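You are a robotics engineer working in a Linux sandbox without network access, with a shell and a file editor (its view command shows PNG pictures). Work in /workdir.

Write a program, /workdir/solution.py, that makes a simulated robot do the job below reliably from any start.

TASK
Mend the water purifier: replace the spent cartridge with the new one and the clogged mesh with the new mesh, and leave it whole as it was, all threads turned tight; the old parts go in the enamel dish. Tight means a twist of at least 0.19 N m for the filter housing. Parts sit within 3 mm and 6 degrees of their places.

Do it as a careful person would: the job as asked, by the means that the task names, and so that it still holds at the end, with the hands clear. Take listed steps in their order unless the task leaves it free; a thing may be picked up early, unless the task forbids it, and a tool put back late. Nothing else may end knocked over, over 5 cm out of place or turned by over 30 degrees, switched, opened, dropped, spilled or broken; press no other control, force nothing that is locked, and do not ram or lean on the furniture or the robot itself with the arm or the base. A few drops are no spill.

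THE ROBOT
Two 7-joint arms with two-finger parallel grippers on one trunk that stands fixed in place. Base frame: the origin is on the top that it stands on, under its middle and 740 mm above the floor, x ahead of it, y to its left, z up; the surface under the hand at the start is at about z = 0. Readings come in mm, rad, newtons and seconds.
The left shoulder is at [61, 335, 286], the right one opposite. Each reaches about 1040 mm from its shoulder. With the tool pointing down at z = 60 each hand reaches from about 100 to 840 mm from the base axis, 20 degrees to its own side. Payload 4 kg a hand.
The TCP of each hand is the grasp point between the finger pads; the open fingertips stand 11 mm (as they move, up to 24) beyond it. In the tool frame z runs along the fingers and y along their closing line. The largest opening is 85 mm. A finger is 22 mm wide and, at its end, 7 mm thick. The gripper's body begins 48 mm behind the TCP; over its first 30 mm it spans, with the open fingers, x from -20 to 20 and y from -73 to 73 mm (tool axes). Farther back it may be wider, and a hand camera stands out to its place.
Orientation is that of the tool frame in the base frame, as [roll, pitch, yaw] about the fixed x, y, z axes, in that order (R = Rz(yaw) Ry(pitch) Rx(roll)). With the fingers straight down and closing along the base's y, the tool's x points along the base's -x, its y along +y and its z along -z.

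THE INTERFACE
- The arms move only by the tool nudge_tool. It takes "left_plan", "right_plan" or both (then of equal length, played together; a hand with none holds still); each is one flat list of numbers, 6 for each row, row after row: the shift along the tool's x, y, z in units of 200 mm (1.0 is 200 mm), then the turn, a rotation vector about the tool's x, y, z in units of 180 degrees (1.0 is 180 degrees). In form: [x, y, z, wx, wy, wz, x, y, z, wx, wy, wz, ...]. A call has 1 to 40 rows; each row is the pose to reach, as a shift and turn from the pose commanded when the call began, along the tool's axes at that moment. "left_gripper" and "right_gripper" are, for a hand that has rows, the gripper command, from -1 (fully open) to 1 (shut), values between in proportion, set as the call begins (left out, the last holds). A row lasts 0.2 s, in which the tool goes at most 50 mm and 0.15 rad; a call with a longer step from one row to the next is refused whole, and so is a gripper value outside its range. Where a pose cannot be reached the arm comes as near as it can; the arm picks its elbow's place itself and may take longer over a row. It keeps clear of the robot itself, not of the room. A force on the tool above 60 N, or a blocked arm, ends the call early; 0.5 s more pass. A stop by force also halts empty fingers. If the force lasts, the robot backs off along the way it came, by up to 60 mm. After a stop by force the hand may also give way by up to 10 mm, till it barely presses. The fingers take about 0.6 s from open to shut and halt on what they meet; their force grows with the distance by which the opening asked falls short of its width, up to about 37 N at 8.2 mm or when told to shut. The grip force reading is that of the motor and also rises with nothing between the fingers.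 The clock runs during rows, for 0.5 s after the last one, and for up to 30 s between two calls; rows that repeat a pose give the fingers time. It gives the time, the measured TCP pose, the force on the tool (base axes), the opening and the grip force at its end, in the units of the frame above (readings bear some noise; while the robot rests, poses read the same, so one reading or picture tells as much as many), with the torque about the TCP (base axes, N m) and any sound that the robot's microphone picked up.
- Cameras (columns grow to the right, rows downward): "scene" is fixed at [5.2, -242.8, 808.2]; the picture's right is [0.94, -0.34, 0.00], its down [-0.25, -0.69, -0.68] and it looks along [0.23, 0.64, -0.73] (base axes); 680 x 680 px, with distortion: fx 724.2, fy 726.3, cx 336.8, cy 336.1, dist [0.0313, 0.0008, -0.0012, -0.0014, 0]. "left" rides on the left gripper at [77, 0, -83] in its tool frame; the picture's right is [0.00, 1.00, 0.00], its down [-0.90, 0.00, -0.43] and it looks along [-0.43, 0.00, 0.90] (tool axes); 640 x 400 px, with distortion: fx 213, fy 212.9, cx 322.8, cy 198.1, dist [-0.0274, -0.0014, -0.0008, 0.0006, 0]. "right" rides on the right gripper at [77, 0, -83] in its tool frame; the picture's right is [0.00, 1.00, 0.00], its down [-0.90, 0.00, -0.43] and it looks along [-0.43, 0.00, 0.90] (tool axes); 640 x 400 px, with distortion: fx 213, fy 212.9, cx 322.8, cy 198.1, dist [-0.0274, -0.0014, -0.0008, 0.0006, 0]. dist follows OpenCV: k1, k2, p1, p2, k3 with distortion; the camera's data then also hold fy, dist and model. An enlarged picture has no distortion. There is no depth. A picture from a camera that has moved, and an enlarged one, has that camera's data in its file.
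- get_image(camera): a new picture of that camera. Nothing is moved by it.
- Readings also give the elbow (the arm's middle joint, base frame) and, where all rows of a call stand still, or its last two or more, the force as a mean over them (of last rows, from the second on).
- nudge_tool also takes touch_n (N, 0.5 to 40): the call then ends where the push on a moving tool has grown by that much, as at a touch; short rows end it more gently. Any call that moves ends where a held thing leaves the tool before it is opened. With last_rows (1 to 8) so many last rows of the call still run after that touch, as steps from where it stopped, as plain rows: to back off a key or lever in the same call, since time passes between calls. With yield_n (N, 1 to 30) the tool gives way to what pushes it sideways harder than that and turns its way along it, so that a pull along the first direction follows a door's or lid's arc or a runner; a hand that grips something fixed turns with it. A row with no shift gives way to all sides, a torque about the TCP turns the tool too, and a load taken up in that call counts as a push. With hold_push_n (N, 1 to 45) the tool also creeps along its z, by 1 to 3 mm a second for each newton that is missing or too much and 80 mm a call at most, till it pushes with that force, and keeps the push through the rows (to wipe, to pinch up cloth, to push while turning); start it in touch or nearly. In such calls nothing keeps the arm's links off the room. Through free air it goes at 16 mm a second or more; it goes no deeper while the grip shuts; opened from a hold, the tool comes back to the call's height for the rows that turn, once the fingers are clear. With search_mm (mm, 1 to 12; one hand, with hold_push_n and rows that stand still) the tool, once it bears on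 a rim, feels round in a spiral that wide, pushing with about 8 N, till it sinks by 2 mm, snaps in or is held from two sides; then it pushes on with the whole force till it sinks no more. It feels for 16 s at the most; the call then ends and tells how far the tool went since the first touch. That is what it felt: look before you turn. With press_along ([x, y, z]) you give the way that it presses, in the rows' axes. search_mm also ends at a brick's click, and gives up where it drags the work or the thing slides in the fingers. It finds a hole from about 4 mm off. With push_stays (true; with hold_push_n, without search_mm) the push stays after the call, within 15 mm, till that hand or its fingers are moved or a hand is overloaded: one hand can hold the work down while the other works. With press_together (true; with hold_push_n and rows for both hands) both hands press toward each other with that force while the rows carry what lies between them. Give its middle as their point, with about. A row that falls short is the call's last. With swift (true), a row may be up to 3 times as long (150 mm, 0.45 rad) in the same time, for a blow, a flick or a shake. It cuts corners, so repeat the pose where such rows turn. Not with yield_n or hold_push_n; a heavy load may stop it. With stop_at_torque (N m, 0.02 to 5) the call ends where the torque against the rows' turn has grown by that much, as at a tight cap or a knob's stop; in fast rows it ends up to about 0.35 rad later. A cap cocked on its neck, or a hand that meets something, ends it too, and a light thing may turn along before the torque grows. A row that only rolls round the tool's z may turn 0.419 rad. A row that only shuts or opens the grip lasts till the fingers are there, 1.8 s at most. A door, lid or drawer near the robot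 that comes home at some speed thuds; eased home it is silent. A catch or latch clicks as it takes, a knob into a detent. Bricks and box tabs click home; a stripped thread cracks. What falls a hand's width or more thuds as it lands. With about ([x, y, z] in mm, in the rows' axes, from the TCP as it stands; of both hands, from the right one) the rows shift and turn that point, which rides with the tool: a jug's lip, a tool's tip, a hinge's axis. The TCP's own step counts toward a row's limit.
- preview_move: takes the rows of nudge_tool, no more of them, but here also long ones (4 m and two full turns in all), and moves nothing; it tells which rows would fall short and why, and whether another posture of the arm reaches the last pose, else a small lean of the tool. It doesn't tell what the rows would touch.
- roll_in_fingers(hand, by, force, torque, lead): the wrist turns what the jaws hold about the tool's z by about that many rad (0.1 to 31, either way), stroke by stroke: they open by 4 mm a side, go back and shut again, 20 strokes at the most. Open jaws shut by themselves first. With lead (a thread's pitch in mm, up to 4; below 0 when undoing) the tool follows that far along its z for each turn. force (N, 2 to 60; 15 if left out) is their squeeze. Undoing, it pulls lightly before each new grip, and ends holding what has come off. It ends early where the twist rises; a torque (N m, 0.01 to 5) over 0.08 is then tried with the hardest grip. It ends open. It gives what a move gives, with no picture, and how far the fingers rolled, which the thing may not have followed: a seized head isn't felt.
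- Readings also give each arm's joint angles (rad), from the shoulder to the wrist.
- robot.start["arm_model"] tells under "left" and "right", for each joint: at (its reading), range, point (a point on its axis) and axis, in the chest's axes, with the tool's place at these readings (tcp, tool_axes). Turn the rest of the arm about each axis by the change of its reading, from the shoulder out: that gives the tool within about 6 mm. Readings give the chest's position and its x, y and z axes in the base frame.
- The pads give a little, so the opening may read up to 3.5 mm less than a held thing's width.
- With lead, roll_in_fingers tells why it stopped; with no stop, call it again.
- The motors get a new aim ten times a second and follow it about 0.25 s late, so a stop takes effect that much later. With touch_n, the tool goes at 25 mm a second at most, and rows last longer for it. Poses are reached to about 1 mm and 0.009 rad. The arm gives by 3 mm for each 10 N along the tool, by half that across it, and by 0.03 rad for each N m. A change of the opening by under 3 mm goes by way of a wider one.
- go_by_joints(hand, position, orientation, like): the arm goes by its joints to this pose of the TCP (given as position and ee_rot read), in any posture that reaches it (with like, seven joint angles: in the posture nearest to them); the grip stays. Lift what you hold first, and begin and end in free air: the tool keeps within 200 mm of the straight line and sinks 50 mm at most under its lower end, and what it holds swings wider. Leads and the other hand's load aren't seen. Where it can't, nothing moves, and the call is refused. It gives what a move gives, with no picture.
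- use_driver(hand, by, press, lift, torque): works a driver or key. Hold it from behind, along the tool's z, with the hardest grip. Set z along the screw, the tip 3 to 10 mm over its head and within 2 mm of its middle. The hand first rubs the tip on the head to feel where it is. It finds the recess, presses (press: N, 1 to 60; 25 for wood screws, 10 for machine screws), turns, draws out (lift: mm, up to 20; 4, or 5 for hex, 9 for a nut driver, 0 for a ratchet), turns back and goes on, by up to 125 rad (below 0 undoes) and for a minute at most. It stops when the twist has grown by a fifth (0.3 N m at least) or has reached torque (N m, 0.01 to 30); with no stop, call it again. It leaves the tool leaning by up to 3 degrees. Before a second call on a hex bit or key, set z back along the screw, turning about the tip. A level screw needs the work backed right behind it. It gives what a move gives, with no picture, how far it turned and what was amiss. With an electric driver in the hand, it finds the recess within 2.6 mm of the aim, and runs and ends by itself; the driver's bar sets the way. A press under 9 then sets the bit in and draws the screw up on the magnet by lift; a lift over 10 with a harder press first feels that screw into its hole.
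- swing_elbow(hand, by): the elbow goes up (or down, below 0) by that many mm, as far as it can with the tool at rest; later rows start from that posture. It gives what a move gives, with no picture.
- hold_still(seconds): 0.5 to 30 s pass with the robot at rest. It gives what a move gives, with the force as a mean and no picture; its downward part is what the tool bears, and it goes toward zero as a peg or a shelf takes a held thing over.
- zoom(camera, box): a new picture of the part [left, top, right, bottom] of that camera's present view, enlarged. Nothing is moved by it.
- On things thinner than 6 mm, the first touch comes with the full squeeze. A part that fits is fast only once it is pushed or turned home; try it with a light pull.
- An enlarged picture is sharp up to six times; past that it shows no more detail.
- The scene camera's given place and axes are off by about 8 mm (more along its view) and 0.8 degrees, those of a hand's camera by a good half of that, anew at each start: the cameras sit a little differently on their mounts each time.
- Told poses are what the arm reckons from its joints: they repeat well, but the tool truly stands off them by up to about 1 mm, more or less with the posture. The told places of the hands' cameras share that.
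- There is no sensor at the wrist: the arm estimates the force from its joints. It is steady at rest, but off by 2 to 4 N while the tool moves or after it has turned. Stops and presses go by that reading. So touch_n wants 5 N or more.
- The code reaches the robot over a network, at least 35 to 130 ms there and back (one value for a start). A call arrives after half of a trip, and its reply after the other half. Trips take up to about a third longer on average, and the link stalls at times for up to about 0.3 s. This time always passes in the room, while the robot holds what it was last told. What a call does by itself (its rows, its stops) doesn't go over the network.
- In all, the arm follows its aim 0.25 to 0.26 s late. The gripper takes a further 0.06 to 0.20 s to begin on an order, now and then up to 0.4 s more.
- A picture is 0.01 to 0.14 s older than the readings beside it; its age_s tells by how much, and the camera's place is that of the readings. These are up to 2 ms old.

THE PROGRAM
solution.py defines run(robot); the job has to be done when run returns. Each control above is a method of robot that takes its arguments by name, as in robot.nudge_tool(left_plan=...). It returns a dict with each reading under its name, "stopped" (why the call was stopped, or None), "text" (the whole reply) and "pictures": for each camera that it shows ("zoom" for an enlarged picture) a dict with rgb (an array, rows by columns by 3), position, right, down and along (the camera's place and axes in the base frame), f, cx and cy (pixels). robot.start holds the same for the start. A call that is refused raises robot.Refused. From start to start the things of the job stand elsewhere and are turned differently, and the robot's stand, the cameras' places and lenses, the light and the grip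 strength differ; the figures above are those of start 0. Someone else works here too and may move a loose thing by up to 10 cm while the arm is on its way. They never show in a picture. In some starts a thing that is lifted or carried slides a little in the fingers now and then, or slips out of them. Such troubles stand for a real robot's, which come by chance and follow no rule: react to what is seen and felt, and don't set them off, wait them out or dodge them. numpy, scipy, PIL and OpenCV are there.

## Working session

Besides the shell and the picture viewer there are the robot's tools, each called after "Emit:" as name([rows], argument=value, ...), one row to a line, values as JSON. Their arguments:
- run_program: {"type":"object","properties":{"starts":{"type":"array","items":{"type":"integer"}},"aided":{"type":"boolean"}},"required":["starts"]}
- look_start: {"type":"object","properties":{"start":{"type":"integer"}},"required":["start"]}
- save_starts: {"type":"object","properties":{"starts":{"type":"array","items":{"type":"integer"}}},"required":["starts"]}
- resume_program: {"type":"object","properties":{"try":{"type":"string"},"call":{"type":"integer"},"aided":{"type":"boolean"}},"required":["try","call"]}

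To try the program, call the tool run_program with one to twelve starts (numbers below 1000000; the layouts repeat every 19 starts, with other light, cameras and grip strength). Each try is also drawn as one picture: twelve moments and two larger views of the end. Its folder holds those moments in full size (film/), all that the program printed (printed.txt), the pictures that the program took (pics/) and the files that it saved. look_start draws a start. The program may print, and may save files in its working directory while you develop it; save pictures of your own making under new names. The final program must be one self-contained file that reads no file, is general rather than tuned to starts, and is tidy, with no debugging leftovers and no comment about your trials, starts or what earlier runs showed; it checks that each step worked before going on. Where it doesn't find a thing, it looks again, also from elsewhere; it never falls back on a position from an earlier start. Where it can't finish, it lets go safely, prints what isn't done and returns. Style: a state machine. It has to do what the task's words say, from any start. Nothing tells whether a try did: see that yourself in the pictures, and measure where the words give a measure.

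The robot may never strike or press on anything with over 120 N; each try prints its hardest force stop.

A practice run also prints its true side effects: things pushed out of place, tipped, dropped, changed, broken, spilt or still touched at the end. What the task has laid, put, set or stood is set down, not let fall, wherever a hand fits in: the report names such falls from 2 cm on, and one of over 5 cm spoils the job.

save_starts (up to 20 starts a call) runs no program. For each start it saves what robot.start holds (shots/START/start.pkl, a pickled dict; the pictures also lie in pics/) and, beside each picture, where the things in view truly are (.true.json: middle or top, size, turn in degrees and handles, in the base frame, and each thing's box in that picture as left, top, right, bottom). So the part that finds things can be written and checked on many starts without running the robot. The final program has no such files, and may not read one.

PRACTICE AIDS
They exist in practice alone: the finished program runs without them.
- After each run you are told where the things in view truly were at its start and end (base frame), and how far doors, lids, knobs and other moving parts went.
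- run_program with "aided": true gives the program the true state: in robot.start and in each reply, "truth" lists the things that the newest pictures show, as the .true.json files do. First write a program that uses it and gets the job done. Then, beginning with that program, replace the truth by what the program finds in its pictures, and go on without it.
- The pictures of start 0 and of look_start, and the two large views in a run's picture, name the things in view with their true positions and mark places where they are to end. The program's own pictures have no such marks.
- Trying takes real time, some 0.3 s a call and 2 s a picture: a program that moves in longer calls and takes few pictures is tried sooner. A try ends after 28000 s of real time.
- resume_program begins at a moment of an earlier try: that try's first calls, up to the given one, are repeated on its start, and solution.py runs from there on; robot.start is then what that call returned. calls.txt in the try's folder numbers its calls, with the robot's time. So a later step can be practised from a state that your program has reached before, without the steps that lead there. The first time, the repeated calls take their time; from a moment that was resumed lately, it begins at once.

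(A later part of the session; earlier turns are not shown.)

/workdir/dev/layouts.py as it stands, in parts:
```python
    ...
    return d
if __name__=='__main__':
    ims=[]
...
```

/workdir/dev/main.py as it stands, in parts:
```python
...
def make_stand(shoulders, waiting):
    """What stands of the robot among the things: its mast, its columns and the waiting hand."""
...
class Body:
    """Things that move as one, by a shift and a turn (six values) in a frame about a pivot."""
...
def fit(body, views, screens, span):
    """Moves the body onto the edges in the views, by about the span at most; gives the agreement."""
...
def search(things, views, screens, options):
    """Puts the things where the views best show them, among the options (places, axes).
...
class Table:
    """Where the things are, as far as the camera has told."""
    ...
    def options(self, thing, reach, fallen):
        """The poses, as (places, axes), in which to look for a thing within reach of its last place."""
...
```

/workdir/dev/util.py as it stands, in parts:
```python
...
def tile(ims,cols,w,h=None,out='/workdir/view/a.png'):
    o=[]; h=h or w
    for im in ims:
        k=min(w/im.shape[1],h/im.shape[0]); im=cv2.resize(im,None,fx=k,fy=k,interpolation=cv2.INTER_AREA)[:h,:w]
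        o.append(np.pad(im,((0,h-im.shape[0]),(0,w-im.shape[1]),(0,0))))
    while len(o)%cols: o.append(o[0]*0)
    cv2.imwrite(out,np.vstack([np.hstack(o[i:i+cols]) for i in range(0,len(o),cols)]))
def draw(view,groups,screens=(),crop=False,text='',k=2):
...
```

```bash
cd /workdir/runs; sed -n '246,325p;398,488p' 016_start8/log.txt | cut -c1-200
```

```text
  336 == FETCH new cartridge (after call 236, real 572s)
  338   #237 nudge {plan:1,gripper:-0.29} [287.0,253.5,179.7] h1.176 l-0.004 F[-0.1,1.9,0.4] Tz-0.06 w55.4 q3 0.21 
  341   #239 nudge {plan:12} [275.8,-169.8,178.9] h0.588 l-0.004 F[0.2,2.6,-0.2] Tz0.11 w55.4 q3 0.40 
  341 s62 refresh v045 q0.64 d[0.7,0.3,0.0] purifier [217.7,78.9,-0.4] yaw-78.2 err[1.2,1.7,-0.4] tilt0 yaw-78 | neck
  341 s63 refresh v045 q0.60 d[0.4,1.8,0.0] blue tray [305.2,-147.1,-1.4] yaw90.4 err[-0.8,4.9,-1.9] tilt0 yaw-89
  341 s64 refresh v045 q0.71 d[-1.8,2.6,0.0] new cartridge [273.7,-167.2,1.7] ax[0.000,0.000,1.000] err[-2.3,0.8,-2.8] tilt0
  341 s65 refresh v045 q0.64 d[1.0,0.0,0.0] new mesh [146.7,-116.4,-1.3] ax[0.000,0.000,1.000] err[-1.3,1.6,-1.3] tilt0
  341 s66 measure v046 q0.77 d[0.7,-0.4,1.3] new cartridge [274.3,-167.6,2.9] ax[0.000,0.000,1.000] err[-1.7,0.4,-1.6] tilt0
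  343   #242 nudge {plan:3} [274.0,-167.3,180.7] h0.590 l0.007 F[0.7,1.5,-0.8] Tz0.24 w55.4 q3 0.39 
  345   #243 nudge {plan:4} [275.0,-167.6,133.7] h0.590 l-0.004 F[0.1,1.9,-0.6] Tz0.07 w55.4 q3 0.45 
  348   #244 nudge {plan:13,touch_n:7} [274.2,-167.8,86.8] h0.590 l-0.005 F[0.2,0.1,0.8] Tz0.01 w55.4 q3 0.36 
  349   #245 nudge {plan:3} [273.6,-167.2,85.0] h0.590 l0.005 F[0.8,0.1,0.7] Tz-0.09 w55.4 q3 0.35 
  350   #246 nudge {plan:3} [274.3,-168.0,85.0] h0.590 l0.005 F[0.5,0.3,0.6] Tz0.03 w55.4 q3 0.35 
  351   #247 nudge {plan:3} [275.1,-167.3,84.9] h0.590 l-0.004 F[-0.1,0.4,0.5] Tz0.04 w55.4 q3 0.35 
  353   #248 nudge {plan:1,gripper:1.0} [275.3,-167.4,85.0] h0.590 l-0.004 F[0.1,0.4,0.6] Tz0.07 w37.4 q3 0.35 
  356   #249 nudge {plan:15} [274.1,-168.0,196.3] h0.590 l-0.009 F[-1.3,-0.6,1.2] Tz0.01 w0.0 q3 0.42 {'stopped': 'stopped in row 11 (right hand): the held thing left the tool; the commanded pose is n
  356 !! SETBACK stopped in row 11 (right hand): the held thing left the tool; the commanded pose is now the measured one
  356 == RECOVER new cartridge (after call 249, real 592s)
  358   #250 hold_ {seconds:1} [273.9,-168.3,195.9] h0.588 l-0.007 F[-0.9,-0.4,1.0] Tz0.0 w0.0 q3 0.42 
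  359   #251 nudge {plan:1,gripper:-0.34} [273.7,-168.0,195.9] h0.588 l-0.007 F[-1.1,-0.8,0.9] Tz-0.04 w57.6 q3 0.42 
  360   #252 nudge {plan:3} [274.0,-169.0,208.7] h0.590 l-0.007 F[-1.1,-0.2,-0.6] Tz-0.01 w57.6 q3 0.41 
  360 == SURVEY new cartridge (after call 252, real 595s)
  363   #254 nudge {plan:11} [242.0,-192.8,260.0] h-0.657 l-0.000 F[0.7,-1.3,0.2] Tz0.22 w57.6 q3 0.27 
  366   #257 nudge {plan:12} [304.7,-144.4,259.1] h0.653 l0.007 F[-1.3,-1.0,0.1] Tz-0.03 w57.6 q3 0.32 
  369   #260 nudge {plan:11} [241.3,-192.7,259.5] h1.946 l0.000 F[1.0,0.3,-3.0] Tz0.15 w57.6 q3 0.38 
  369 s67 SEARCH 3 views q[0.78,0.76] 8s new cartridge [300.5,-172.7,24.5] ax[0.861,-0.509,0.000] err[-1.0,0.6,-2.5] tilt84
  369 == FETCH new cartridge (after call 261, real 613s)
  378   #262 nudge {plan:1,gripper:-0.29} [241.4,-192.6,259.5] h1.944 l-0.000 F[0.3,0.3,-2.5] Tz0.22 w55.1 q3 0.38 
  383   #264 nudge {plan:21} [375.8,-217.3,180.7] h-0.528 l0.569 F[-0.3,-2.0,1.9] Tz-0.07 w55.1 q3 0.77 
  386   #265 go_by {} [375.6,-216.9,180.3] h-0.533 l0.574 F[0.5,-3.2,1.1] Tz-0.23 w55.1 q3 0.01 
  386 s68 refresh v050 q0.58 d[-0.2,-0.6,0.0] purifier [217.5,78.3,-0.4] yaw-78.1 err[1.1,1.2,-0.4] tilt0 yaw-78 | neck
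  386 s69 refresh v050 q0.58 d[1.4,-2.8,0.0] blue tray [306.6,-149.9,-1.4] yaw90.4 err[0.6,2.1,-1.9] tilt0 yaw-89
  386 s70 refresh v050 q0.67 d[2.9,-1.0,0.0] new cartridge [303.4,-173.7,24.5] ax[0.864,-0.503,0.000] err[2.1,-0.1,-2.5] tilt84
  386 s71 refresh v050 q0.77 d[0.4,1.9,0.0] new mesh [147.1,-114.5,-1.3] ax[0.000,0.000,1.000] err[-0.9,3.5,-1.3] tilt0
  386 s72 refresh v050 q0.76 d[2.4,-3.0,0.0] retainer [362.6,113.3,0.2] ax[0.000,0.000,1.000] err[1.6,-0.7,0.2] tilt0
  386 s73 measure v051 q0.66 d[4.6,-0.1,-0.3] new cartridge [303.2,-173.6,19.9] ax[0.852,-0.503,0.144] err[1.2,-0.1,0.2] tilt84
  389   #268 nudge {plan:4} [372.9,-215.7,179.7] h-0.534 l0.428 F[1.1,-2.4,1.0] Tz-0.31 w55.1 q3 0.02 
  390   #269 nudge {plan:6} [373.9,-214.4,81.6] h-0.533 l0.421 F[0.5,-2.0,-0.8] Tz-0.17 w55.1 q3 0.00 
  394   #270 nudge {plan:13,touch_n:7} [373.7,-215.4,34.4] h-0.534 l0.427 F[-0.2,0.3,1.2] Tz0.12 w55.1 q3 -0.01 
  395   #271 nudge {plan:3} [373.8,-215.4,33.3] h-0.534 l0.427 F[0.2,0.9,0.9] Tz0.1 w55.1 q3 -0.01 
  396   #272 nudge {plan:3} [373.6,-215.3,32.1] h-0.534 l0.427 F[0.3,0.9,0.9] Tz0.14 w55.1 q3 -0.01 
  398   #273 nudge {plan:1,gripper:1.0} [373.9,-216.0,35.5] h-0.534 l0.426 F[0.6,-0.9,6.1] Tz0.13 w38.2 q3 -0.01 
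  402   #274 nudge {plan:16} [373.0,-215.3,188.0] h-0.534 l0.424 F[0.1,1.9,1.1] Tz0.04 w37.4 q3 0.02 
  402 == CARRY new cartridge (after call 274, real 643s)
  402 s74 measure_hold v052 q0.44 d[0.8,0.0,19.0] new cartridge [295.9,-169.8,154.6] ax[0.825,-0.486,0.290] err[-4.4,1.6,-10.7] tilt85
  406   #277 nudge {plan:16} [138.1,111.5,254.4] h-0.395 l-0.848 F[-1.5,3.7,0.1] Tz-0.08 w37.4 q3 0.09 
  406 s75 refresh v053 q0.74 d[2.5,0.1,0.0] leaflet [517.4,64.6,-0.9] yaw-95.2 err[2.4,0.6,-1.4] tilt0 yaw-95
  406 s76 refresh v053 q0.83 d[2.3,-0.4,0.0] enamel dish [287.5,292.3,-1.0] yaw92.3 err[1.5,0.3,-1.5] tilt0 yaw-88
  406 s77 refresh v053 q0.59 d[0.2,-1.3,-0.0] new mesh [147.3,-115.8,-1.3] ax[0.000,0.000,1.000] err[-0.7,2.2,-1.3] tilt0
  406 s78 refresh v053 q0.61 d[-0.7,1.0,0.0] retainer [361.9,114.4,0.2] ax[0.000,0.000,1.000] err[0.9,0.4,0.2] tilt0
  406 s79 refresh v053 q0.74 d[1.8,0.0,0.0] spent cartridge [288.6,253.7,2.6] ax[0.000,0.000,1.000] err[0.6,0.7,-1.9] tilt0
  406 s80 refresh v053 q0.61 d[-0.1,-1.3,0.0] clogged mesh [284.1,332.8,3.6] ax[0.000,0.000,1.000] err[0.1,-0.2,-0.4] tilt0
  406 s81 measure_purifier v054 q0.61 d[-0.6,-0.3,0.0] purifier [217.0,78.0,-0.4] yaw-78.2 err[0.5,0.9,-0.4] tilt0 yaw-78 | neck
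  406 == SET_DOWN new cartridge (after call 279, real 656s)
  409   #280 nudge {plan:6} [211.9,80.9,253.3] h-0.396 l-0.855 F[-2.8,3.7,-0.8] Tz0.23 w37.4 q3 0.12 
  411   #281 nudge {plan:7} [211.5,79.0,148.4] h-0.389 l-0.859 F[-1.0,4.5,1.2] Tz0.02 w37.4 q3 0.12 
  411 s82 measure_hold v055 q0.59 d[1.2,-0.2,-1.0] new cartridge [217.7,76.4,54.7] ax[-0.021,0.013,1.000] err[6.6,-2.9,-5.8] tilt9
  413   #283 nudge {plan:3} [212.6,79.6,143.9] h-0.386 l-0.827 F[-1.0,4.8,0.8] Tz-0.24 w37.4 q3 0.11 
  414   #284 nudge {plan:3} [213.2,80.3,143.6] h-0.397 l-0.839 F[-1.4,4.9,0.5] Tz-0.09 w37.4 q3 0.12 
  416   #285 nudge {plan:3} [212.3,79.3,143.8] h-0.397 l-0.827 F[-1.3,4.8,0.1] Tz-0.08 w37.4 q3 0.11 
  417   #286 nudge {plan:14,touch_n:7} [212.7,79.2,136.4] h-0.397 l-0.829 F[0.5,-0.2,1.7] Tz0.08 w37.4 q3 0.12 {'stopped': "stopped in row 6 (right hand): touch"}
  419   #287 nudge {plan:11,touch_n:7} [212.1,78.9,136.6] h-0.388 l-0.832 F[-0.9,-0.5,-0.2] Tz0.08 w37.4 q3 0.12 {'stopped': "stopped in row 3 (right hand): touch"}
  419 s83 measure_hold v056 q0.78 d[-0.1,-0.2,1.2] new cartridge [217.0,77.7,41.9] ax[-0.008,-0.001,1.000] err[6.6,-3.3,-6.6] tilt11
  420   #289 nudge {plan:3} [212.8,80.0,142.3] h-0.388 l-0.834 F[-0.5,-0.2,-2.7] Tz-0.1 w37.4 q3 0.12 
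  422   #290 nudge {plan:3} [212.8,78.5,140.9] h-0.395 l-0.826 F[-1.7,-0.9,-3.0] Tz0.15 w37.4 q3 0.12 
  423   #291 nudge {plan:3} [212.1,79.4,140.6] h-0.396 l-0.820 F[-1.4,-1.6,-3.0] Tz0.21 w37.4 q3 0.11 
  424   #292 nudge {plan:3} [213.7,79.2,140.4] h-0.395 l-0.833 F[-1.5,-1.0,-3.3] Tz0.18 w37.4 q3 0.12 
  426   #293 nudge {plan:12,touch_n:7} [213.6,79.7,136.5] h-0.396 l-0.834 F[0.6,0.1,0.5] Tz-0.21 w37.4 q3 0.12 {'stopped': "stopped in row 4 (right hand): touch"}
  427   #294 nudge {plan:11,touch_n:7} [213.5,79.7,136.5] h-0.392 l-0.827 F[0.1,-0.3,0.1] Tz-0.04 w37.4 q3 0.12 {'stopped': "stopped in row 3 (right hand): touch"}
  427 s84 measure_hold v057 q0.78 d[0.2,0.1,0.1] new cartridge [218.0,78.2,41.9] ax[-0.003,0.000,1.000] err[6.9,-2.8,-6.6] tilt11
  428   #296 nudge {plan:3} [213.7,79.5,142.5] h-0.391 l-0.829 F[0.4,-0.3,-1.5] Tz0.18 w37.4 q3 0.12 
  430   #297 nudge {plan:3} [213.4,79.8,140.7] h-0.394 l-0.817 F[0.6,-0.4,-1.0] Tz0.34 w37.4 q3 0.12 
  431   #298 nudge {plan:3} [213.3,79.8,140.4] h-0.393 l-0.829 F[1.1,-0.1,-0.6] Tz0.06 w37.4 q3 0.12 
  432   #299 nudge {plan:12,touch_n:7} [213.3,79.9,136.5] h-0.393 l-0.829 F[0.6,-0.3,0.4] Tz0.15 w37.4 q3 0.12 {'stopped': "stopped in row 5 (right hand): touch"}
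  434   #300 nudge {plan:11,touch_n:7} [213.2,79.9,136.5] h-0.392 l-0.829 F[-0.1,-0.4,-0.1] Tz-0.11 w37.4 q3 0.12 {'stopped': "stopped in row 3 (right hand): touch"}
  434 s85 measure_hold v058 q0.78 d[0.0,-0.2,-0.0] new cartridge [218.0,78.6,41.9] ax[-0.005,-0.000,1.000] err[6.7,-2.5,-6.6] tilt11
  435   #302 nudge {plan:3} [213.5,80.2,142.6] h-0.393 l-0.826 F[0.7,0.0,-1.6] Tz-0.29 w37.4 q3 0.12 
  437   #303 nudge {plan:3} [212.9,80.8,140.5] h-0.393 l-0.822 F[0.2,0.5,-1.2] Tz-0.46 w37.4 q3 0.12 
  438   #304 nudge {plan:3} [212.2,80.2,140.4] h-0.393 l-0.822 F[0.6,0.9,-1.3] Tz-0.3 w37.4 q3 0.12 
  439   #305 nudge {plan:3} [212.7,79.4,140.4] h-0.393 l-0.825 F[0.7,0.9,-1.6] Tz-0.38 w37.4 q3 0.12 
  523   #378 nudge {plan:3} [213.6,76.8,142.0] h-0.387 l-0.821 F[0.4,0.8,-2.7] Tz-0.14 w37.4 q3 0.14 
  524   #379 nudge {plan:3} [214.5,78.4,140.7] h-0.397 l-0.829 F[-0.1,0.8,-2.6] Tz-0.11 w37.4 q3 0.15 
  525   #380 nudge {plan:3} [214.4,78.5,140.8] h-0.397 l-0.829 F[0.0,0.5,-2.6] Tz-0.08 w37.4 q3 0.15 
  526   #381 nudge {plan:3} [214.1,77.3,140.6] h-0.390 l-0.818 F[0.4,0.7,-2.1] Tz-0.09 w37.4 q3 0.14 
  528   #382 nudge {plan:12,touch_n:7} [214.3,77.3,136.4] h-0.392 l-0.818 F[-0.4,-0.4,0.5] Tz-0.02 w37.4 q3 0.14 {'stopped': "stopped in row 5 (right hand): touch"}
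  529   #383 nudge {plan:10,touch_n:7} [214.3,77.4,136.4] h-0.392 l-0.818 F[-0.6,-0.7,0.7] Tz0.06 w37.4 q3 0.14 {'stopped': "stopped in row 3 (right hand): touch"}
  529 s98 measure_hold v071 q0.79 d[0.3,0.1,-0.5] new cartridge [217.8,76.5,42.1] ax[0.005,-0.003,1.000] err[7.0,-2.6,-6.4] tilt11
  531   #385 nudge {plan:3} [214.2,77.8,142.4] h-0.390 l-0.818 F[-0.7,0.0,-0.7] Tz0.11 w37.4 q3 0.14 
  531 !! SETBACK the new cartridge does not go down
  531 == RECOVER new cartridge (after call 385, real 836s)
  533   #386 hold_ {seconds:1} [214.2,77.8,142.4] h-0.390 l-0.818 F[-0.7,0.0,-0.6] Tz0.11 w37.4 q3 0.14 
  536   #387 nudge {plan:12} [213.8,77.1,252.6] h-0.392 l-0.822 F[0.9,-0.2,0.7] Tz-0.17 w37.4 q3 0.15 
  536 == SURVEY new cartridge (after call 387, real 840s)
  538   #389 nudge {plan:8} [199.3,20.7,260.1] h-0.105 l0.002 F[0.4,-2.4,0.9] Tz-0.19 w37.4 q3 -0.03 
  541   #392 nudge {plan:11} [229.2,93.7,259.6] h1.187 l0.002 F[0.2,-3.0,0.6] Tz-0.01 w37.4 q3 -0.27 
  544   #395 nudge {plan:12} [199.9,19.2,260.4] h2.494 l-0.003 F[0.1,-1.5,0.6] Tz-0.1 w37.4 q3 -0.58 
  547   #396 go_by {} [199.3,20.2,260.0] h2.494 l0.004 F[0.6,-3.4,0.2] Tz-0.03 w37.4 q3 -0.01 
  547 s99 SEARCH 3 views q[0.67,0.70] 3s purifier [217.4,79.0,-1.9] yaw-78.6 err[0.8,1.8,-1.9] tilt0 yaw-78
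  547 == CARRY new cartridge (after call 397, real 857s)
  547 s100 measure_hold v075 q0.51 d[-5.0,-0.1,-14.0] new cartridge [255.9,-23.7,207.2] ax[-0.671,0.512,0.537] err[-1.0,0.2,-2.7] tilt59
  553   #400 nudge {plan:10} [302.4,61.8,247.0] h2.943 l-1.004 F[0.9,-3.0,-2.2] Tz-0.28 w37.4 q3 -0.20 
  553 s101 refresh v076 q0.53 d[-0.4,0.1,0.0] enamel dish [287.1,292.5,-1.0] yaw93.2 err[1.1,0.5,-1.5] tilt0 yaw-88
  553 s102 refresh v076 q0.72 d[-1.8,0.1,0.0] new mesh [145.6,-115.7,-1.3] ax[0.000,0.000,1.000] err[-2.4,2.3,-1.3] tilt0
  553 s103 refresh v076 q0.61 d[-2.4,0.7,0.0] filter housing [69.7,167.6,-0.1] ax[0.000,0.000,1.000] err[-3.3,1.6,-0.1] tilt0
  553 s104 refresh v076 q0.74 d[-2.4,1.1,0.0] spent cartridge [286.2,254.8,2.6] ax[0.000,0.000,1.000] err[-1.8,1.8,-1.9] tilt0
  553 s105 refresh v076 q0.62 d[-0.5,0.5,0.0] clogged mesh [283.6,333.4,3.6] ax[0.000,0.000,1.000] err[-0.4,0.4,-0.4] tilt0
  553 s106 measure_purifier v077 q0.61 d[-1.4,0.6,0.0] purifier [216.0,79.6,-1.9] yaw-78.4 err[-0.5,2.5,-1.9] tilt0 yaw-78 | neck
  553 == SET_DOWN new cartridge (after call 402, real 867s)
  556   #403 nudge {plan:6} [222.0,79.5,246.5] h2.942 l-1.004 F[1.6,-2.1,-2.5] Tz-0.23 w37.4 q3 -0.22 
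  558   #404 nudge {plan:7} [222.6,79.3,141.4] h2.945 l-1.000 F[0.1,-3.0,-2.3] Tz-0.28 w37.4 q3 -0.23 
  558 s107 measure_hold v078 q0.51 d[-2.6,0.7,1.3] new cartridge [216.9,80.3,49.8] ax[-0.010,0.004,1.000] err[-2.6,0.5,-3.7] tilt1
  560   #406 nudge {plan:3} [222.5,79.0,142.2] h2.945 l-1.012 F[-0.1,-3.2,-2.9] Tz-0.27 w37.4 q3 -0.24 
  561   #407 nudge {plan:3} [223.0,78.3,140.8] h2.945 l-1.012 F[-0.0,-3.3,-3.4] Tz-0.34 w37.4 q3 -0.24 
  564   #408 nudge {plan:14,touch_n:7} [222.1,77.7,118.1] h2.946 l-1.007 F[-1.6,-0.5,1.5] Tz0.08 w37.4 q3 -0.21 {'stopped': "stopped in row 12 (right hand): touch"}
  564 s108 measure_hold v079 q0.79 d[8.7,0.8,14.5] new cartridge [199.2,82.3,26.1] ax[0.180,-0.027,0.983] err[-9.7,3.0,-5.2] tilt1
  566   #410 nudge {plan:1,gripper:-0.29} [222.6,78.2,118.0] h2.947 l-1.007 F[0.4,0.9,0.1] Tz0.24 w55.4 q3 -0.22 
  567   #411 nudge {plan:5} [221.7,77.9,180.3] h2.946 l-1.007 F[0.6,0.6,0.1] Tz0.25 w55.4 q3 -0.24 
  567 s109 measure v080 q0.19 d[7.7,1.2,-1.8] new cartridge [206.9,83.5,24.3] ax[0.000,0.000,1.000] err[-11.1,5.5,-6.2] tilt0
  567 s110 measure v080 q0.55 d[-2.0,9.8,-2.7] new cartridge [197.2,92.1,23.4] ax[0.188,-0.143,0.972] err[-11.3,6.9,-8.5] tilt0
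  567 !! SETBACK the new cartridge is not in its seat
  567 == RECOVER new cartridge (after call 412, real 884s)
  570   #413 hold_ {seconds:1} [221.8,77.9,180.2] h2.948 l-1.007 F[0.3,0.6,-0.2] Tz0.17 w55.4 q3 -0.24 
  571   #414 nudge {plan:1,gripper:-0.59} [221.7,77.9,180.2] h2.948 l-1.000 F[0.4,0.3,0.2] Tz-0.06 w67.7 q3 -0.24 
  572   #415 nudge {plan:4} [222.5,77.2,208.2] h2.947 l-1.012 F[0.9,1.9,1.5] Tz0.21 w67.7 q3 -0.23 
  572 == FETCH new cartridge (after call 415, real 886s)
  574   #416 nudge {plan:1,gripper:-0.29} [222.4,77.2,208.1] h2.947 l-1.012 F[0.9,2.0,1.7] Tz0.24 w55.4 q3 -0.23 
  574 #417 preview SHORT {'right hand would fall short': 'row 27, 28, 29, 30, 31 (row 27: joint 6, 7 at its end (1 is at the shoulder); short by 2.0 mm and 1.047 rad; another posture of the arm reache
  574 #418 preview SHORT {'right hand would fall short': 'row 27, 28, 29, 30, 31, 32, 33 (row 27: joint 6, 7 at its end (1 is at the shoulder); short by 2.0 mm and 1.082 rad; another posture of the ar
  574 #419 preview SHORT {'right hand would fall short': 'row 30, 31, 32, 33, 34, 35, 36, 37 (row 30: joint 6, 7 at its end (1 is at the shoulder); short by 3.0 mm and 1.187 rad; another posture of th
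  574 #420 preview SHORT {'right hand would fall short': 'row 31, 32, 33, 34, 35, 36, 37, 38, 39, 40 (row 31: joint 6, 7 at its end (1 is at the shoulder); short by 3.0 mm and 1.326 rad; another postu
  574 #421 preview SHORT {'right hand would fall short': 'row 31, 32, 33, 34, 35, 36, 37, 38, 39, 40 (row 31: joint 6, 7 at its end (1 is at the shoulder); short by 6.0 mm and 1.082 rad; another postu
  574 #422 preview SHORT {'right hand would fall short': 'row 30, 31, 32, 33, 34, 35, 36, 37, 38, 39, 40 (row 30: joint 6 at its end (1 is at the shoulder); short by 7.0 mm and 2.304 rad; another post
  574 #423 preview SHORT {'right hand would fall short': 'row 26, 27, 28, 29, 30 (row 26: joint 6, 7 at its end (1 is at the shoulder); short by 2.0 mm and 1.187 rad; another posture of the arm reache
  574 #424 preview SHORT {'right hand would fall short': 'row 26, 27, 28, 29, 30, 31, 32 (row 26: joint 6, 7 at its end (1 is at the shoulder); short by 3.0 mm and 1.222 rad; another posture of the ar
  574 #425 preview SHORT {'right hand would fall short': 'row 29, 30, 31, 32, 33, 34, 35, 36 (row 29: joint 6, 7 at its end (1 is at the shoulder); short by 3.0 mm and 1.326 rad; another posture of th
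  574 #426 preview SHORT {'right hand would fall short': 'row 30, 31, 32, 33, 34, 35, 36, 37, 38, 39 (row 30: joint 6, 7 at its end (1 is at the shoulder); short by 4.0 mm and 1.484 rad; another postu
  574 #427 preview SHORT {'right hand would fall short': 'row 30, 31, 32, 33, 34, 35, 36, 37, 38, 39, 40 (row 30: joint 6 at its end (1 is at the shoulder); short by 8.0 mm and 2.129 rad; another post
  574 #428 preview SHORT {'right hand would fall short': 'row 30, 31, 32, 33, 34, 35, 36, 37, 38, 39, 40 (row 30: joint 6 at its end (1 is at the shoulder); short by 8.0 mm and 2.426 rad; another post
  578   #430 nudge {plan:8} [212.4,80.9,180.3] h2.496 l-0.241 F[1.9,-0.6,2.6] Tz-0.01 w55.4 q3 0.03 
  578 s111 refresh v081 q0.70 d[0.6,-1.1,0.0] purifier [216.6,78.5,-1.9] yaw-78.5 err[0.0,1.4,-1.9] tilt0 yaw-78 | neck
  578 s112 refresh v081 q0.90 d[-2.0,-0.1,0.0] enamel dish [285.1,292.3,-1.0] yaw92.3 err[-0.9,0.3,-1.5] tilt0 yaw-88
  578 s113 refresh v081 q0.52 d[5.0,-3.3,0.0] new cartridge [202.1,88.8,23.4] ax[0.189,-0.142,0.972] err[-6.3,3.6,-8.5] tilt0
  578 s114 refresh v081 q0.55 d[0.2,-0.8,0.0] new mesh [145.8,-116.5,-1.3] ax[0.000,0.000,1.000] err[-2.2,1.5,-1.3] tilt0
  578 s115 refresh v081 q0.70 d[1.9,-0.6,0.0] filter housing [71.6,167.0,-0.1] ax[0.000,0.000,1.000] err[-1.4,1.0,-0.1] tilt0
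  578 s116 refresh v081 q0.85 d[0.9,-0.3,0.0] spent cartridge [287.1,254.5,2.6] ax[0.000,0.000,1.000] err[-0.9,1.5,-1.9] tilt0
  578 s117 refresh v081 q0.74 d[-0.3,0.1,0.0] clogged mesh [283.2,333.5,3.6] ax[0.000,0.000,1.000] err[-0.8,0.5,-0.4] tilt0
  578 s118 measure v082 q0.53 d[10.0,-5.7,4.7] new cartridge [212.8,82.6,25.3] ax[0.079,-0.069,0.994] err[-1.2,1.1,-5.5] tilt0
  580   #433 nudge {plan:4} [219.4,77.1,179.8] h2.548 l-0.105 F[-1.6,-0.6,2.9] Tz0.07 w55.4 q3 0.07 
  582   #434 nudge {plan:3} [219.5,76.3,155.9] h2.557 l-0.107 F[0.3,0.9,3.8] Tz-0.09 w55.4 q3 0.09 
  585   #435 nudge {plan:13,touch_n:7} [219.2,77.1,108.6] h2.550 l-0.098 F[2.0,0.2,-0.7] Tz0.1 w55.4 q3 0.07 
  586   #436 nudge {plan:3} [219.4,77.1,106.6] h2.550 l-0.108 F[1.7,0.5,-1.0] Tz-0.03 w55.4 q3 0.06 
  587   #437 nudge {plan:1,gripper:1.0} [219.4,77.1,106.7] h2.551 l-0.108 F[1.4,0.5,-1.0] Tz-0.05 w37.4 q3 0.06 
  591   #438 nudge {plan:14} [218.8,76.2,241.3] h2.550 l-0.106 F[0.2,-0.7,-1.7] Tz-0.1 w37.4 q3 0.09 
  591 == CARRY new cartridge (after call 438, real 920s)
  591 s119 measure_hold v083 q0.63 d[-6.2,0.8,-4.2] new cartridge [217.9,78.1,163.4] ax[-0.012,-0.018,1.000] err[-0.7,0.2,-1.1] tilt0
  594   #441 nudge {plan:11} [202.4,9.6,236.4] h1.381 l-0.105 F[-1.1,1.7,-0.5] Tz-0.06 w37.4 q3 0.25 
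  594 s120 refresh v084 q0.68 d[0.8,0.8,0.0] purifier [217.4,79.3,-1.9] yaw-78.6 err[0.8,2.2,-1.9] tilt0 yaw-78 | neck
  594 s121 refresh v084 q0.80 d[-3.2,0.3,-0.0] blue tray [303.4,-149.5,-1.4] yaw91.4 err[-1.6,-1.5,-1.9] tilt0 yaw-88
  594 s122 refresh v084 q0.81 d[-1.6,0.7,0.0] retainer [360.3,115.1,0.2] ax[0.000,0.000,1.000] err[-0.7,1.1,0.2] tilt0
  594 s123 refresh v084 q0.59 d[1.4,0.3,0.0] filter housing [73.0,167.3,-0.1] ax[0.000,0.000,1.000] err[-0.0,1.3,-0.1] tilt0
  594 s124 measure_purifier v085 q0.59 d[0.2,-0.8,0.0] purifier [217.6,78.6,-1.9] yaw-78.2 err[1.1,1.5,-1.9] tilt0 yaw-78 | neck
  594 == SET_DOWN new cartridge (after call 443, real 930s)
  597   #444 nudge {plan:5} [216.5,77.2,235.8] h1.372 l-0.112 F[1.0,-0.1,-0.3] Tz0.03 w37.4 q3 0.29 
  599   #445 nudge {plan:7} [216.7,76.4,130.9] h1.372 l-0.103 F[2.4,-0.2,-1.3] Tz-0.09 w37.4 q3 0.27 
  599 s125 measure_hold v086 q0.72 d[-0.4,-1.3,0.3] new cartridge [216.5,77.6,52.7] ax[-0.009,0.007,1.000] err[-0.9,0.9,-1.8] tilt0
  600   #447 nudge {plan:3} [217.6,77.1,128.5] h1.372 l-0.103 F[1.9,-0.5,-0.0] Tz0.15 w37.4 q3 0.27 
  603   #448 nudge {plan:15,touch_n:7} [217.7,76.9,106.5] h1.382 l-0.107 F[-0.7,0.1,0.5] Tz-0.11 w37.4 q3 0.23 {'stopped': "stopped in row 12 (right hand): touch"}
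  603 s126 measure_hold v087 q0.77 d[0.2,-0.1,-0.4] new cartridge [216.9,78.6,28.7] ax[0.000,-0.000,1.000] err[-1.0,0.6,-1.8] tilt0
  605   #450 nudge {plan:1,gripper:-0.29} [217.6,76.9,106.4] h1.380 l-0.114 F[-0.9,0.1,-0.2] Tz-0.11 w55.4 q3 0.24 
  607   #451 nudge {plan:5} [217.7,76.7,180.3] h1.380 l-0.105 F[-1.1,0.2,-2.1] Tz-0.03 w55.4 q3 0.27 
  607 s127 measure v088 q0.82 d[0.4,0.0,-0.0] new cartridge [217.3,78.7,28.7] ax[0.000,0.000,1.000] err[-0.7,0.7,-1.8] tilt0
```

```bash
cd /workdir/dev; cat > snap.py <<'E'
"""load fit snapshots of a run"""
from util import *
import os
def run_dir(r): return r if r.startswith('/') else f'/workdir/runs/{r}'
def load(r,i):
    d=pickle.load(open(f'{run_dir(r)}/snap/s{i:03d}.pkl','rb'))
    for v in d['views']: v.rgb=cv2.imread(f'{run_dir(r)}/snap/{v.file}')[:,:,::-1].copy()
    t=Table(make_stand([np.array([60,330,286.]),np.array([60,-330,286.])],np.array([320,340,690.])))
    by={x.name:x for x in [t.stand,t.wall,t.leaflet,t.foot,t.neck,t.dish,t.tray,*t.wanted,*t.worn]}
    for k in ('screens','things'):
        for n,p,a in d[k]: by[n].place,by[n].axes=p,a
        d[k]=[by[n] for n,_,_ in d[k]]
    d['table']=t; return d
def show(r,i,crop=False):
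    d=load(r,i)
    if d['kind']=='fit': q=fit(Body(d['things'],d['pivot'],d['frame']),d['views'],d['screens'],d['span'])
    else: q=0
    return draw(d['views'][-1],[d['things']],d['screens'],crop=crop,text=f's{i} {q:.2f}')
if __name__=='__main__':
    r=sys.argv[1]; ims=[]
    for a in sys.argv[2:]:
        if a[0]=='v': im=cv2.imread(f'{run_dir(r)}/snap/v{int(a[1:]):03d}.png'); cv2.putText(im,a,(5,20),0,.6,(0,255,255),2); ims.append(im)
        else: ims.append(show(r,int(a)))
    n=len(ims); c=1 if n==1 else 2 if n<=4 else 3; w={1:1100,2:700,3:520}[c]
    tile(ims,c,w,int(w*.625))
E
python snap.py 016_start8 74 82 83 100 107 108 73 109 118
```

```text
(no output)
```

View /workdir/view/a.png

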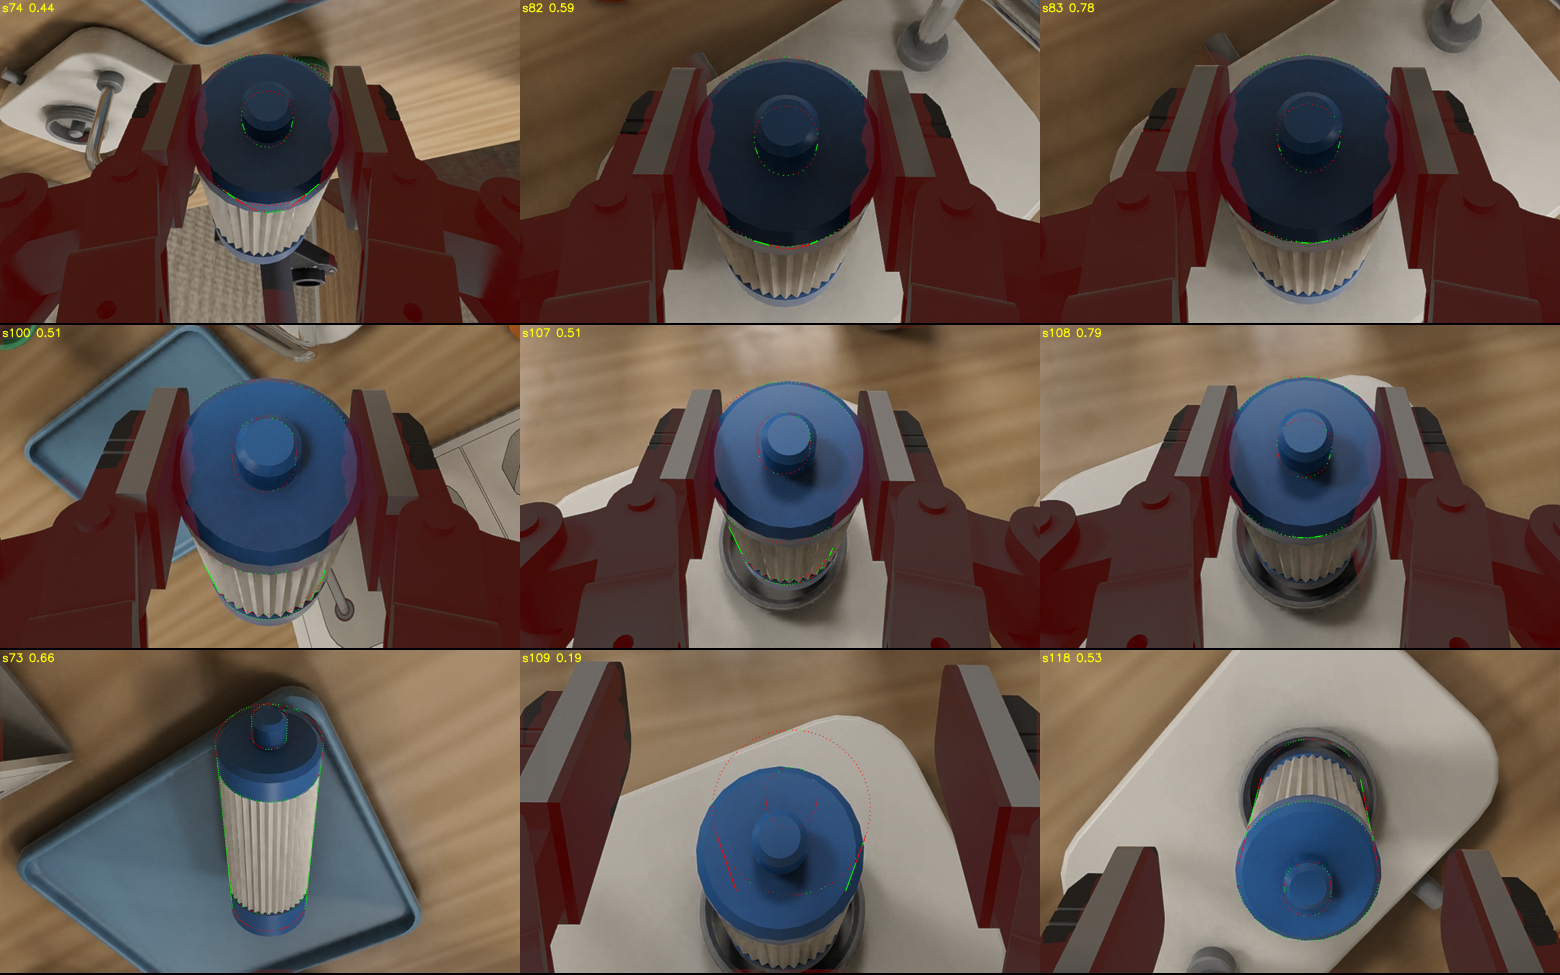

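```bash
cd /workdir/dev; python - <<'E'
from snap import *
r='/workdir/runs/016_start8/snap/'
a=cv2.imread(r+'v051.png'); print(a.shape)
b=cv2.imread(r+'v079.png'); c=cv2.imread(r+'v054.png'); d=cv2.imread('/workdir/runs/016_start0/snap/v049.png')
g=lambda im:np.clip(255*(im/255.)**.6,0,255).astype(np.uint8)
H,W=a.shape[:2]
tile([g(a[:,int(W*.3):int(W*.72)]),g(b[:,int(W*.3):int(W*.72)]),g(c[:,int(W*.25):int(W*.75)]),g(d[:,int(W*.25):int(W*.75)])],4,450,640)
E
```

```text
(397, 640, 3)
```

View /workdir/view/a.png

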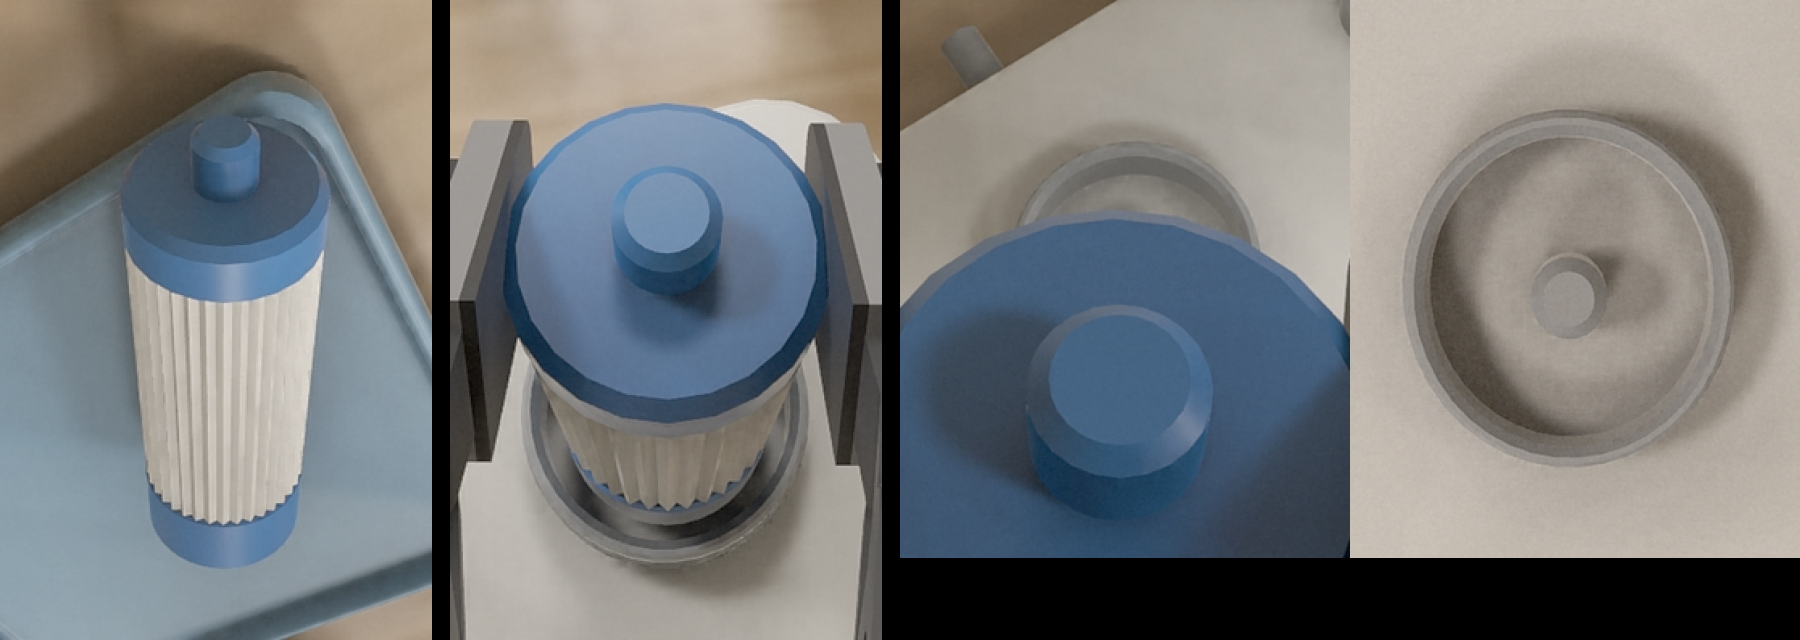

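```bash
cd /workdir/dev; cat t2.py; grep -h 'measure_purifier' ../runs/016_*/log.txt | grep neck | cut -c1-150
```

```text
from util import *
from scipy.spatial import cKDTree
def build(d):
    r,f,fz,ht,a,b,c,ch,off,zt,r0=d
    dome=[(r-f+f*np.cos(t),ht-fz+fz*np.sin(t)) for t in np.linspace(0,np.pi/2,6)]
    h=Thing('h',[lathe((r0,0),*dome)],gap=1.3); ft=make_foot()
    ft=Thing('f',[lathe((c,0),(c,zt-ch),(c-ch,zt),half=(a-c,b-c),at=(off,0))],fittings=ft.solids[1:],gap=2)
    return ft,h
d0=np.array([30.2,7.5,7,124,85,58,28,1,20,30,30.2]); ds=np.array([.5,1,1,.1,.1,1,2,.5,.2,.1,.5])
S=[]
for s in (0,1,3,11):
    cam=Camera(); V=[old_view(f'/workdir/runs/014_start{s}/p{i:03d}.pkl',cam) for i in range(2,16)]
    T={k:o for v in V for k,o in v.truth.items()}; g=build(d0); H=np.array([*T['filter housing']['centre'][:2],0]); R=turned(np.radians(T['purifier foot']['yaw']))
    g[0].place=H; g[1].place=H+[0,0,30]; g[0].axes=g[1].axes=R
    print(calibrate(cam,list(g),V[6:],[])); S.append((cam,V,g[0].place,g[0].axes,cam.error.copy()))
sp=np.array([1,1,1,.003,.003,.01,5,5,5,.01,.01,.01,.01])
def outl(i,d,x):
    cam,V,p,R,e=S[i]; cam.error=e+(x*sp)[6:]; g=build(d); g[0].place=p; g[1].place=p+R@[0,0,30]; g[0].axes=g[1].axes=R; Body(g).put((x*sp)[:6])
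    return [Outline(v,[t],[u]) for v in V for t,u in (g,g[::-1])]
X=np.zeros((4,13)); D=np.zeros(len(d0))
for it in range(3):
    rows=[]; rs=[]; ws=[]
    for i in range(4):
        O=[o.snap(1) for o in outl(i,d0+D*ds,X[i])]
        def res(D,x):
            out=[]
            for o,m in zip(O,outl(i,d0+D*ds,x)):
                if len(o.points)==0 or len(m.points)==0: out.append(np.zeros(len(o.points))); continue
                j=cKDTree(m.spots).query(o.spots)[1]; sg=np.sign((m.normals[j]*o.normals).sum(1)); out.append(((m.spots[j]-o.spots)*m.normals[j]).sum(1)*sg)
            return np.concatenate(out)
        r=res(D,X[i]); J=np.zeros((len(r),len(D)+52))
        for k,e in enumerate(np.eye(len(D))): J[:,k]=(res(D+.1*e,X[i])-r)/.1
        for k,e in enumerate(np.eye(13)): J[:,len(D)+13*i+k]=(res(D,X[i]+.05*e)-r)/.05
        rows.append(J); rs.append(r); ws.append(np.concatenate([o.weights for o in O])*(abs(J).max(1)<40))
    J=np.vstack(rows); r=np.concatenate(rs); w=.1*np.concatenate(ws)/(1+r*r); x=np.r_[D,X.ravel()]
    x-=np.linalg.solve(J.T@(w[:,None]*J)+np.eye(len(x)),J.T@(w*r)+x); D=x[:len(D)]; X=x[len(D):].reshape(4,13)
    print(it,np.median(abs(r)),d0+D*ds)
for i in range(4): print((S[i][4]+(X[i]*sp)[6:])*[1,1,1,1e3,1e3,1e3,1e3],S[i][2]+(X[i]*sp)[:3])
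  337 s72 measure_purifier v049 q0.52 d[0.3,-0.3,0.0] purifier [174.9,180.0,0.0] yaw-89.1 err[1.6,0.0,0.0] tilt0 yaw-89 | neck
  456 s71 measure_purifier v049 q0.52 d[-1.5,0.4,0.0] purifier [142.1,-78.8,0.6] yaw-81.1 err[0.8,1.8,0.6] tilt0 yaw-81 | neck
  341 s66 measure_purifier v048 q0.50 d[-1.4,-0.1,0.0] purifier [258.6,203.2,0.9] yaw-120.6 err[1.5,0.6,0.8] tilt0 yaw-120 | neck
  406 s81 measure_purifier v054 q0.61 d[-0.6,-0.3,0.0] purifier [217.0,78.0,-0.4] yaw-78.2 err[0.5,0.9,-0.4] tilt0 yaw-78 | neck
  553 s106 measure_purifier v077 q0.61 d[-1.4,0.6,0.0] purifier [216.0,79.6,-1.9] yaw-78.4 err[-0.5,2.5,-1.9] tilt0 yaw-78 | neck
  594 s124 measure_purifier v085 q0.59 d[0.2,-0.8,0.0] purifier [217.6,78.6,-1.9] yaw-78.2 err[1.1,1.5,-1.9] tilt0 yaw-78 | neck
```

```bash
cd /workdir/dev; python - <<'E'
from snap import *
import cProfile,pstats
d=load('016_start0',1); t=d['table']
pr=cProfile.Profile(); pr.enable()
print(search(d['things'],d['views'],d['screens'],t.options(t.foot,2000,False)))
pr.disable(); pstats.Stats(pr).sort_stats('cumtime').print_stats(14)
E
python -c "import numpy; numpy.show_config()" | grep -i -E 'name|thread' | head; env | grep -i thread; nproc
```

```text
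(np.float64(0.6284101772010321), np.float64(0.7290473494455324))
         3816498 function calls (3816490 primitive calls) in 41.531 seconds

   Ordered by: cumulative time
   List reduced from 240 to 14 due to restriction <14>

   ncalls  tottime  percall  cumtime  percall filename:lineno(function)
        1    0.005    0.005   41.530   41.530 /workdir/dev/main.py:594(search)
        6    0.013    0.002   36.596    6.099 /workdir/dev/main.py:513(fit)
      756    0.132    0.000   34.468    0.046 /workdir/dev/main.py:419(__init__)
     5292    1.480    0.000   29.210    0.006 /workdir/dev/main.py:155(hides)
    12852   18.801    0.001   25.658    0.002 /workdir/dev/main.py:87(hides)
       24    0.007    0.000    6.774    0.282 /workdir/dev/main.py:483(agreement)
   165109    5.225    0.000    5.225    0.000 {method 'reduce' of 'numpy.ufunc' objects}
       30    1.491    0.050    4.919    0.164 /workdir/dev/main.py:564(paint_scores)
     4536    0.101    0.000    4.677    0.001 /workdir/dev/main.py:164(edges)
    12894    3.217    0.000    3.217    0.000 {built-in method builtins.abs}
     1656    0.118    0.000    3.122    0.002 /workdir/dev/main.py:365(pixels)
     6804    1.233    0.000    3.059    0.000 /workdir/dev/main.py:93(silhouette)
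    11658    2.781    0.000    2.960    0.000 /workdir/dev/main.py:355(project)


      "name": "gcc",
      "name": "cython",
      "name": "gcc",
      "name": "scipy-openblas",
      "openblas configuration": "OpenBLAS 0.3.30  USE64BITINT DYNAMIC_ARCH NO_AFFINITY Haswell MAX_THREADS=64",
      "name": "scipy-openblas",
      "openblas configuration": "OpenBLAS 0.3.30  USE64BITINT DYNAMIC_ARCH NO_AFFINITY Haswell MAX_THREADS=64",
2
numpy/__config__.py:155: UserWarning: Install `pyyaml` for better output
  warnings.warn("Install `pyyaml` for better output", stacklevel=1)
```

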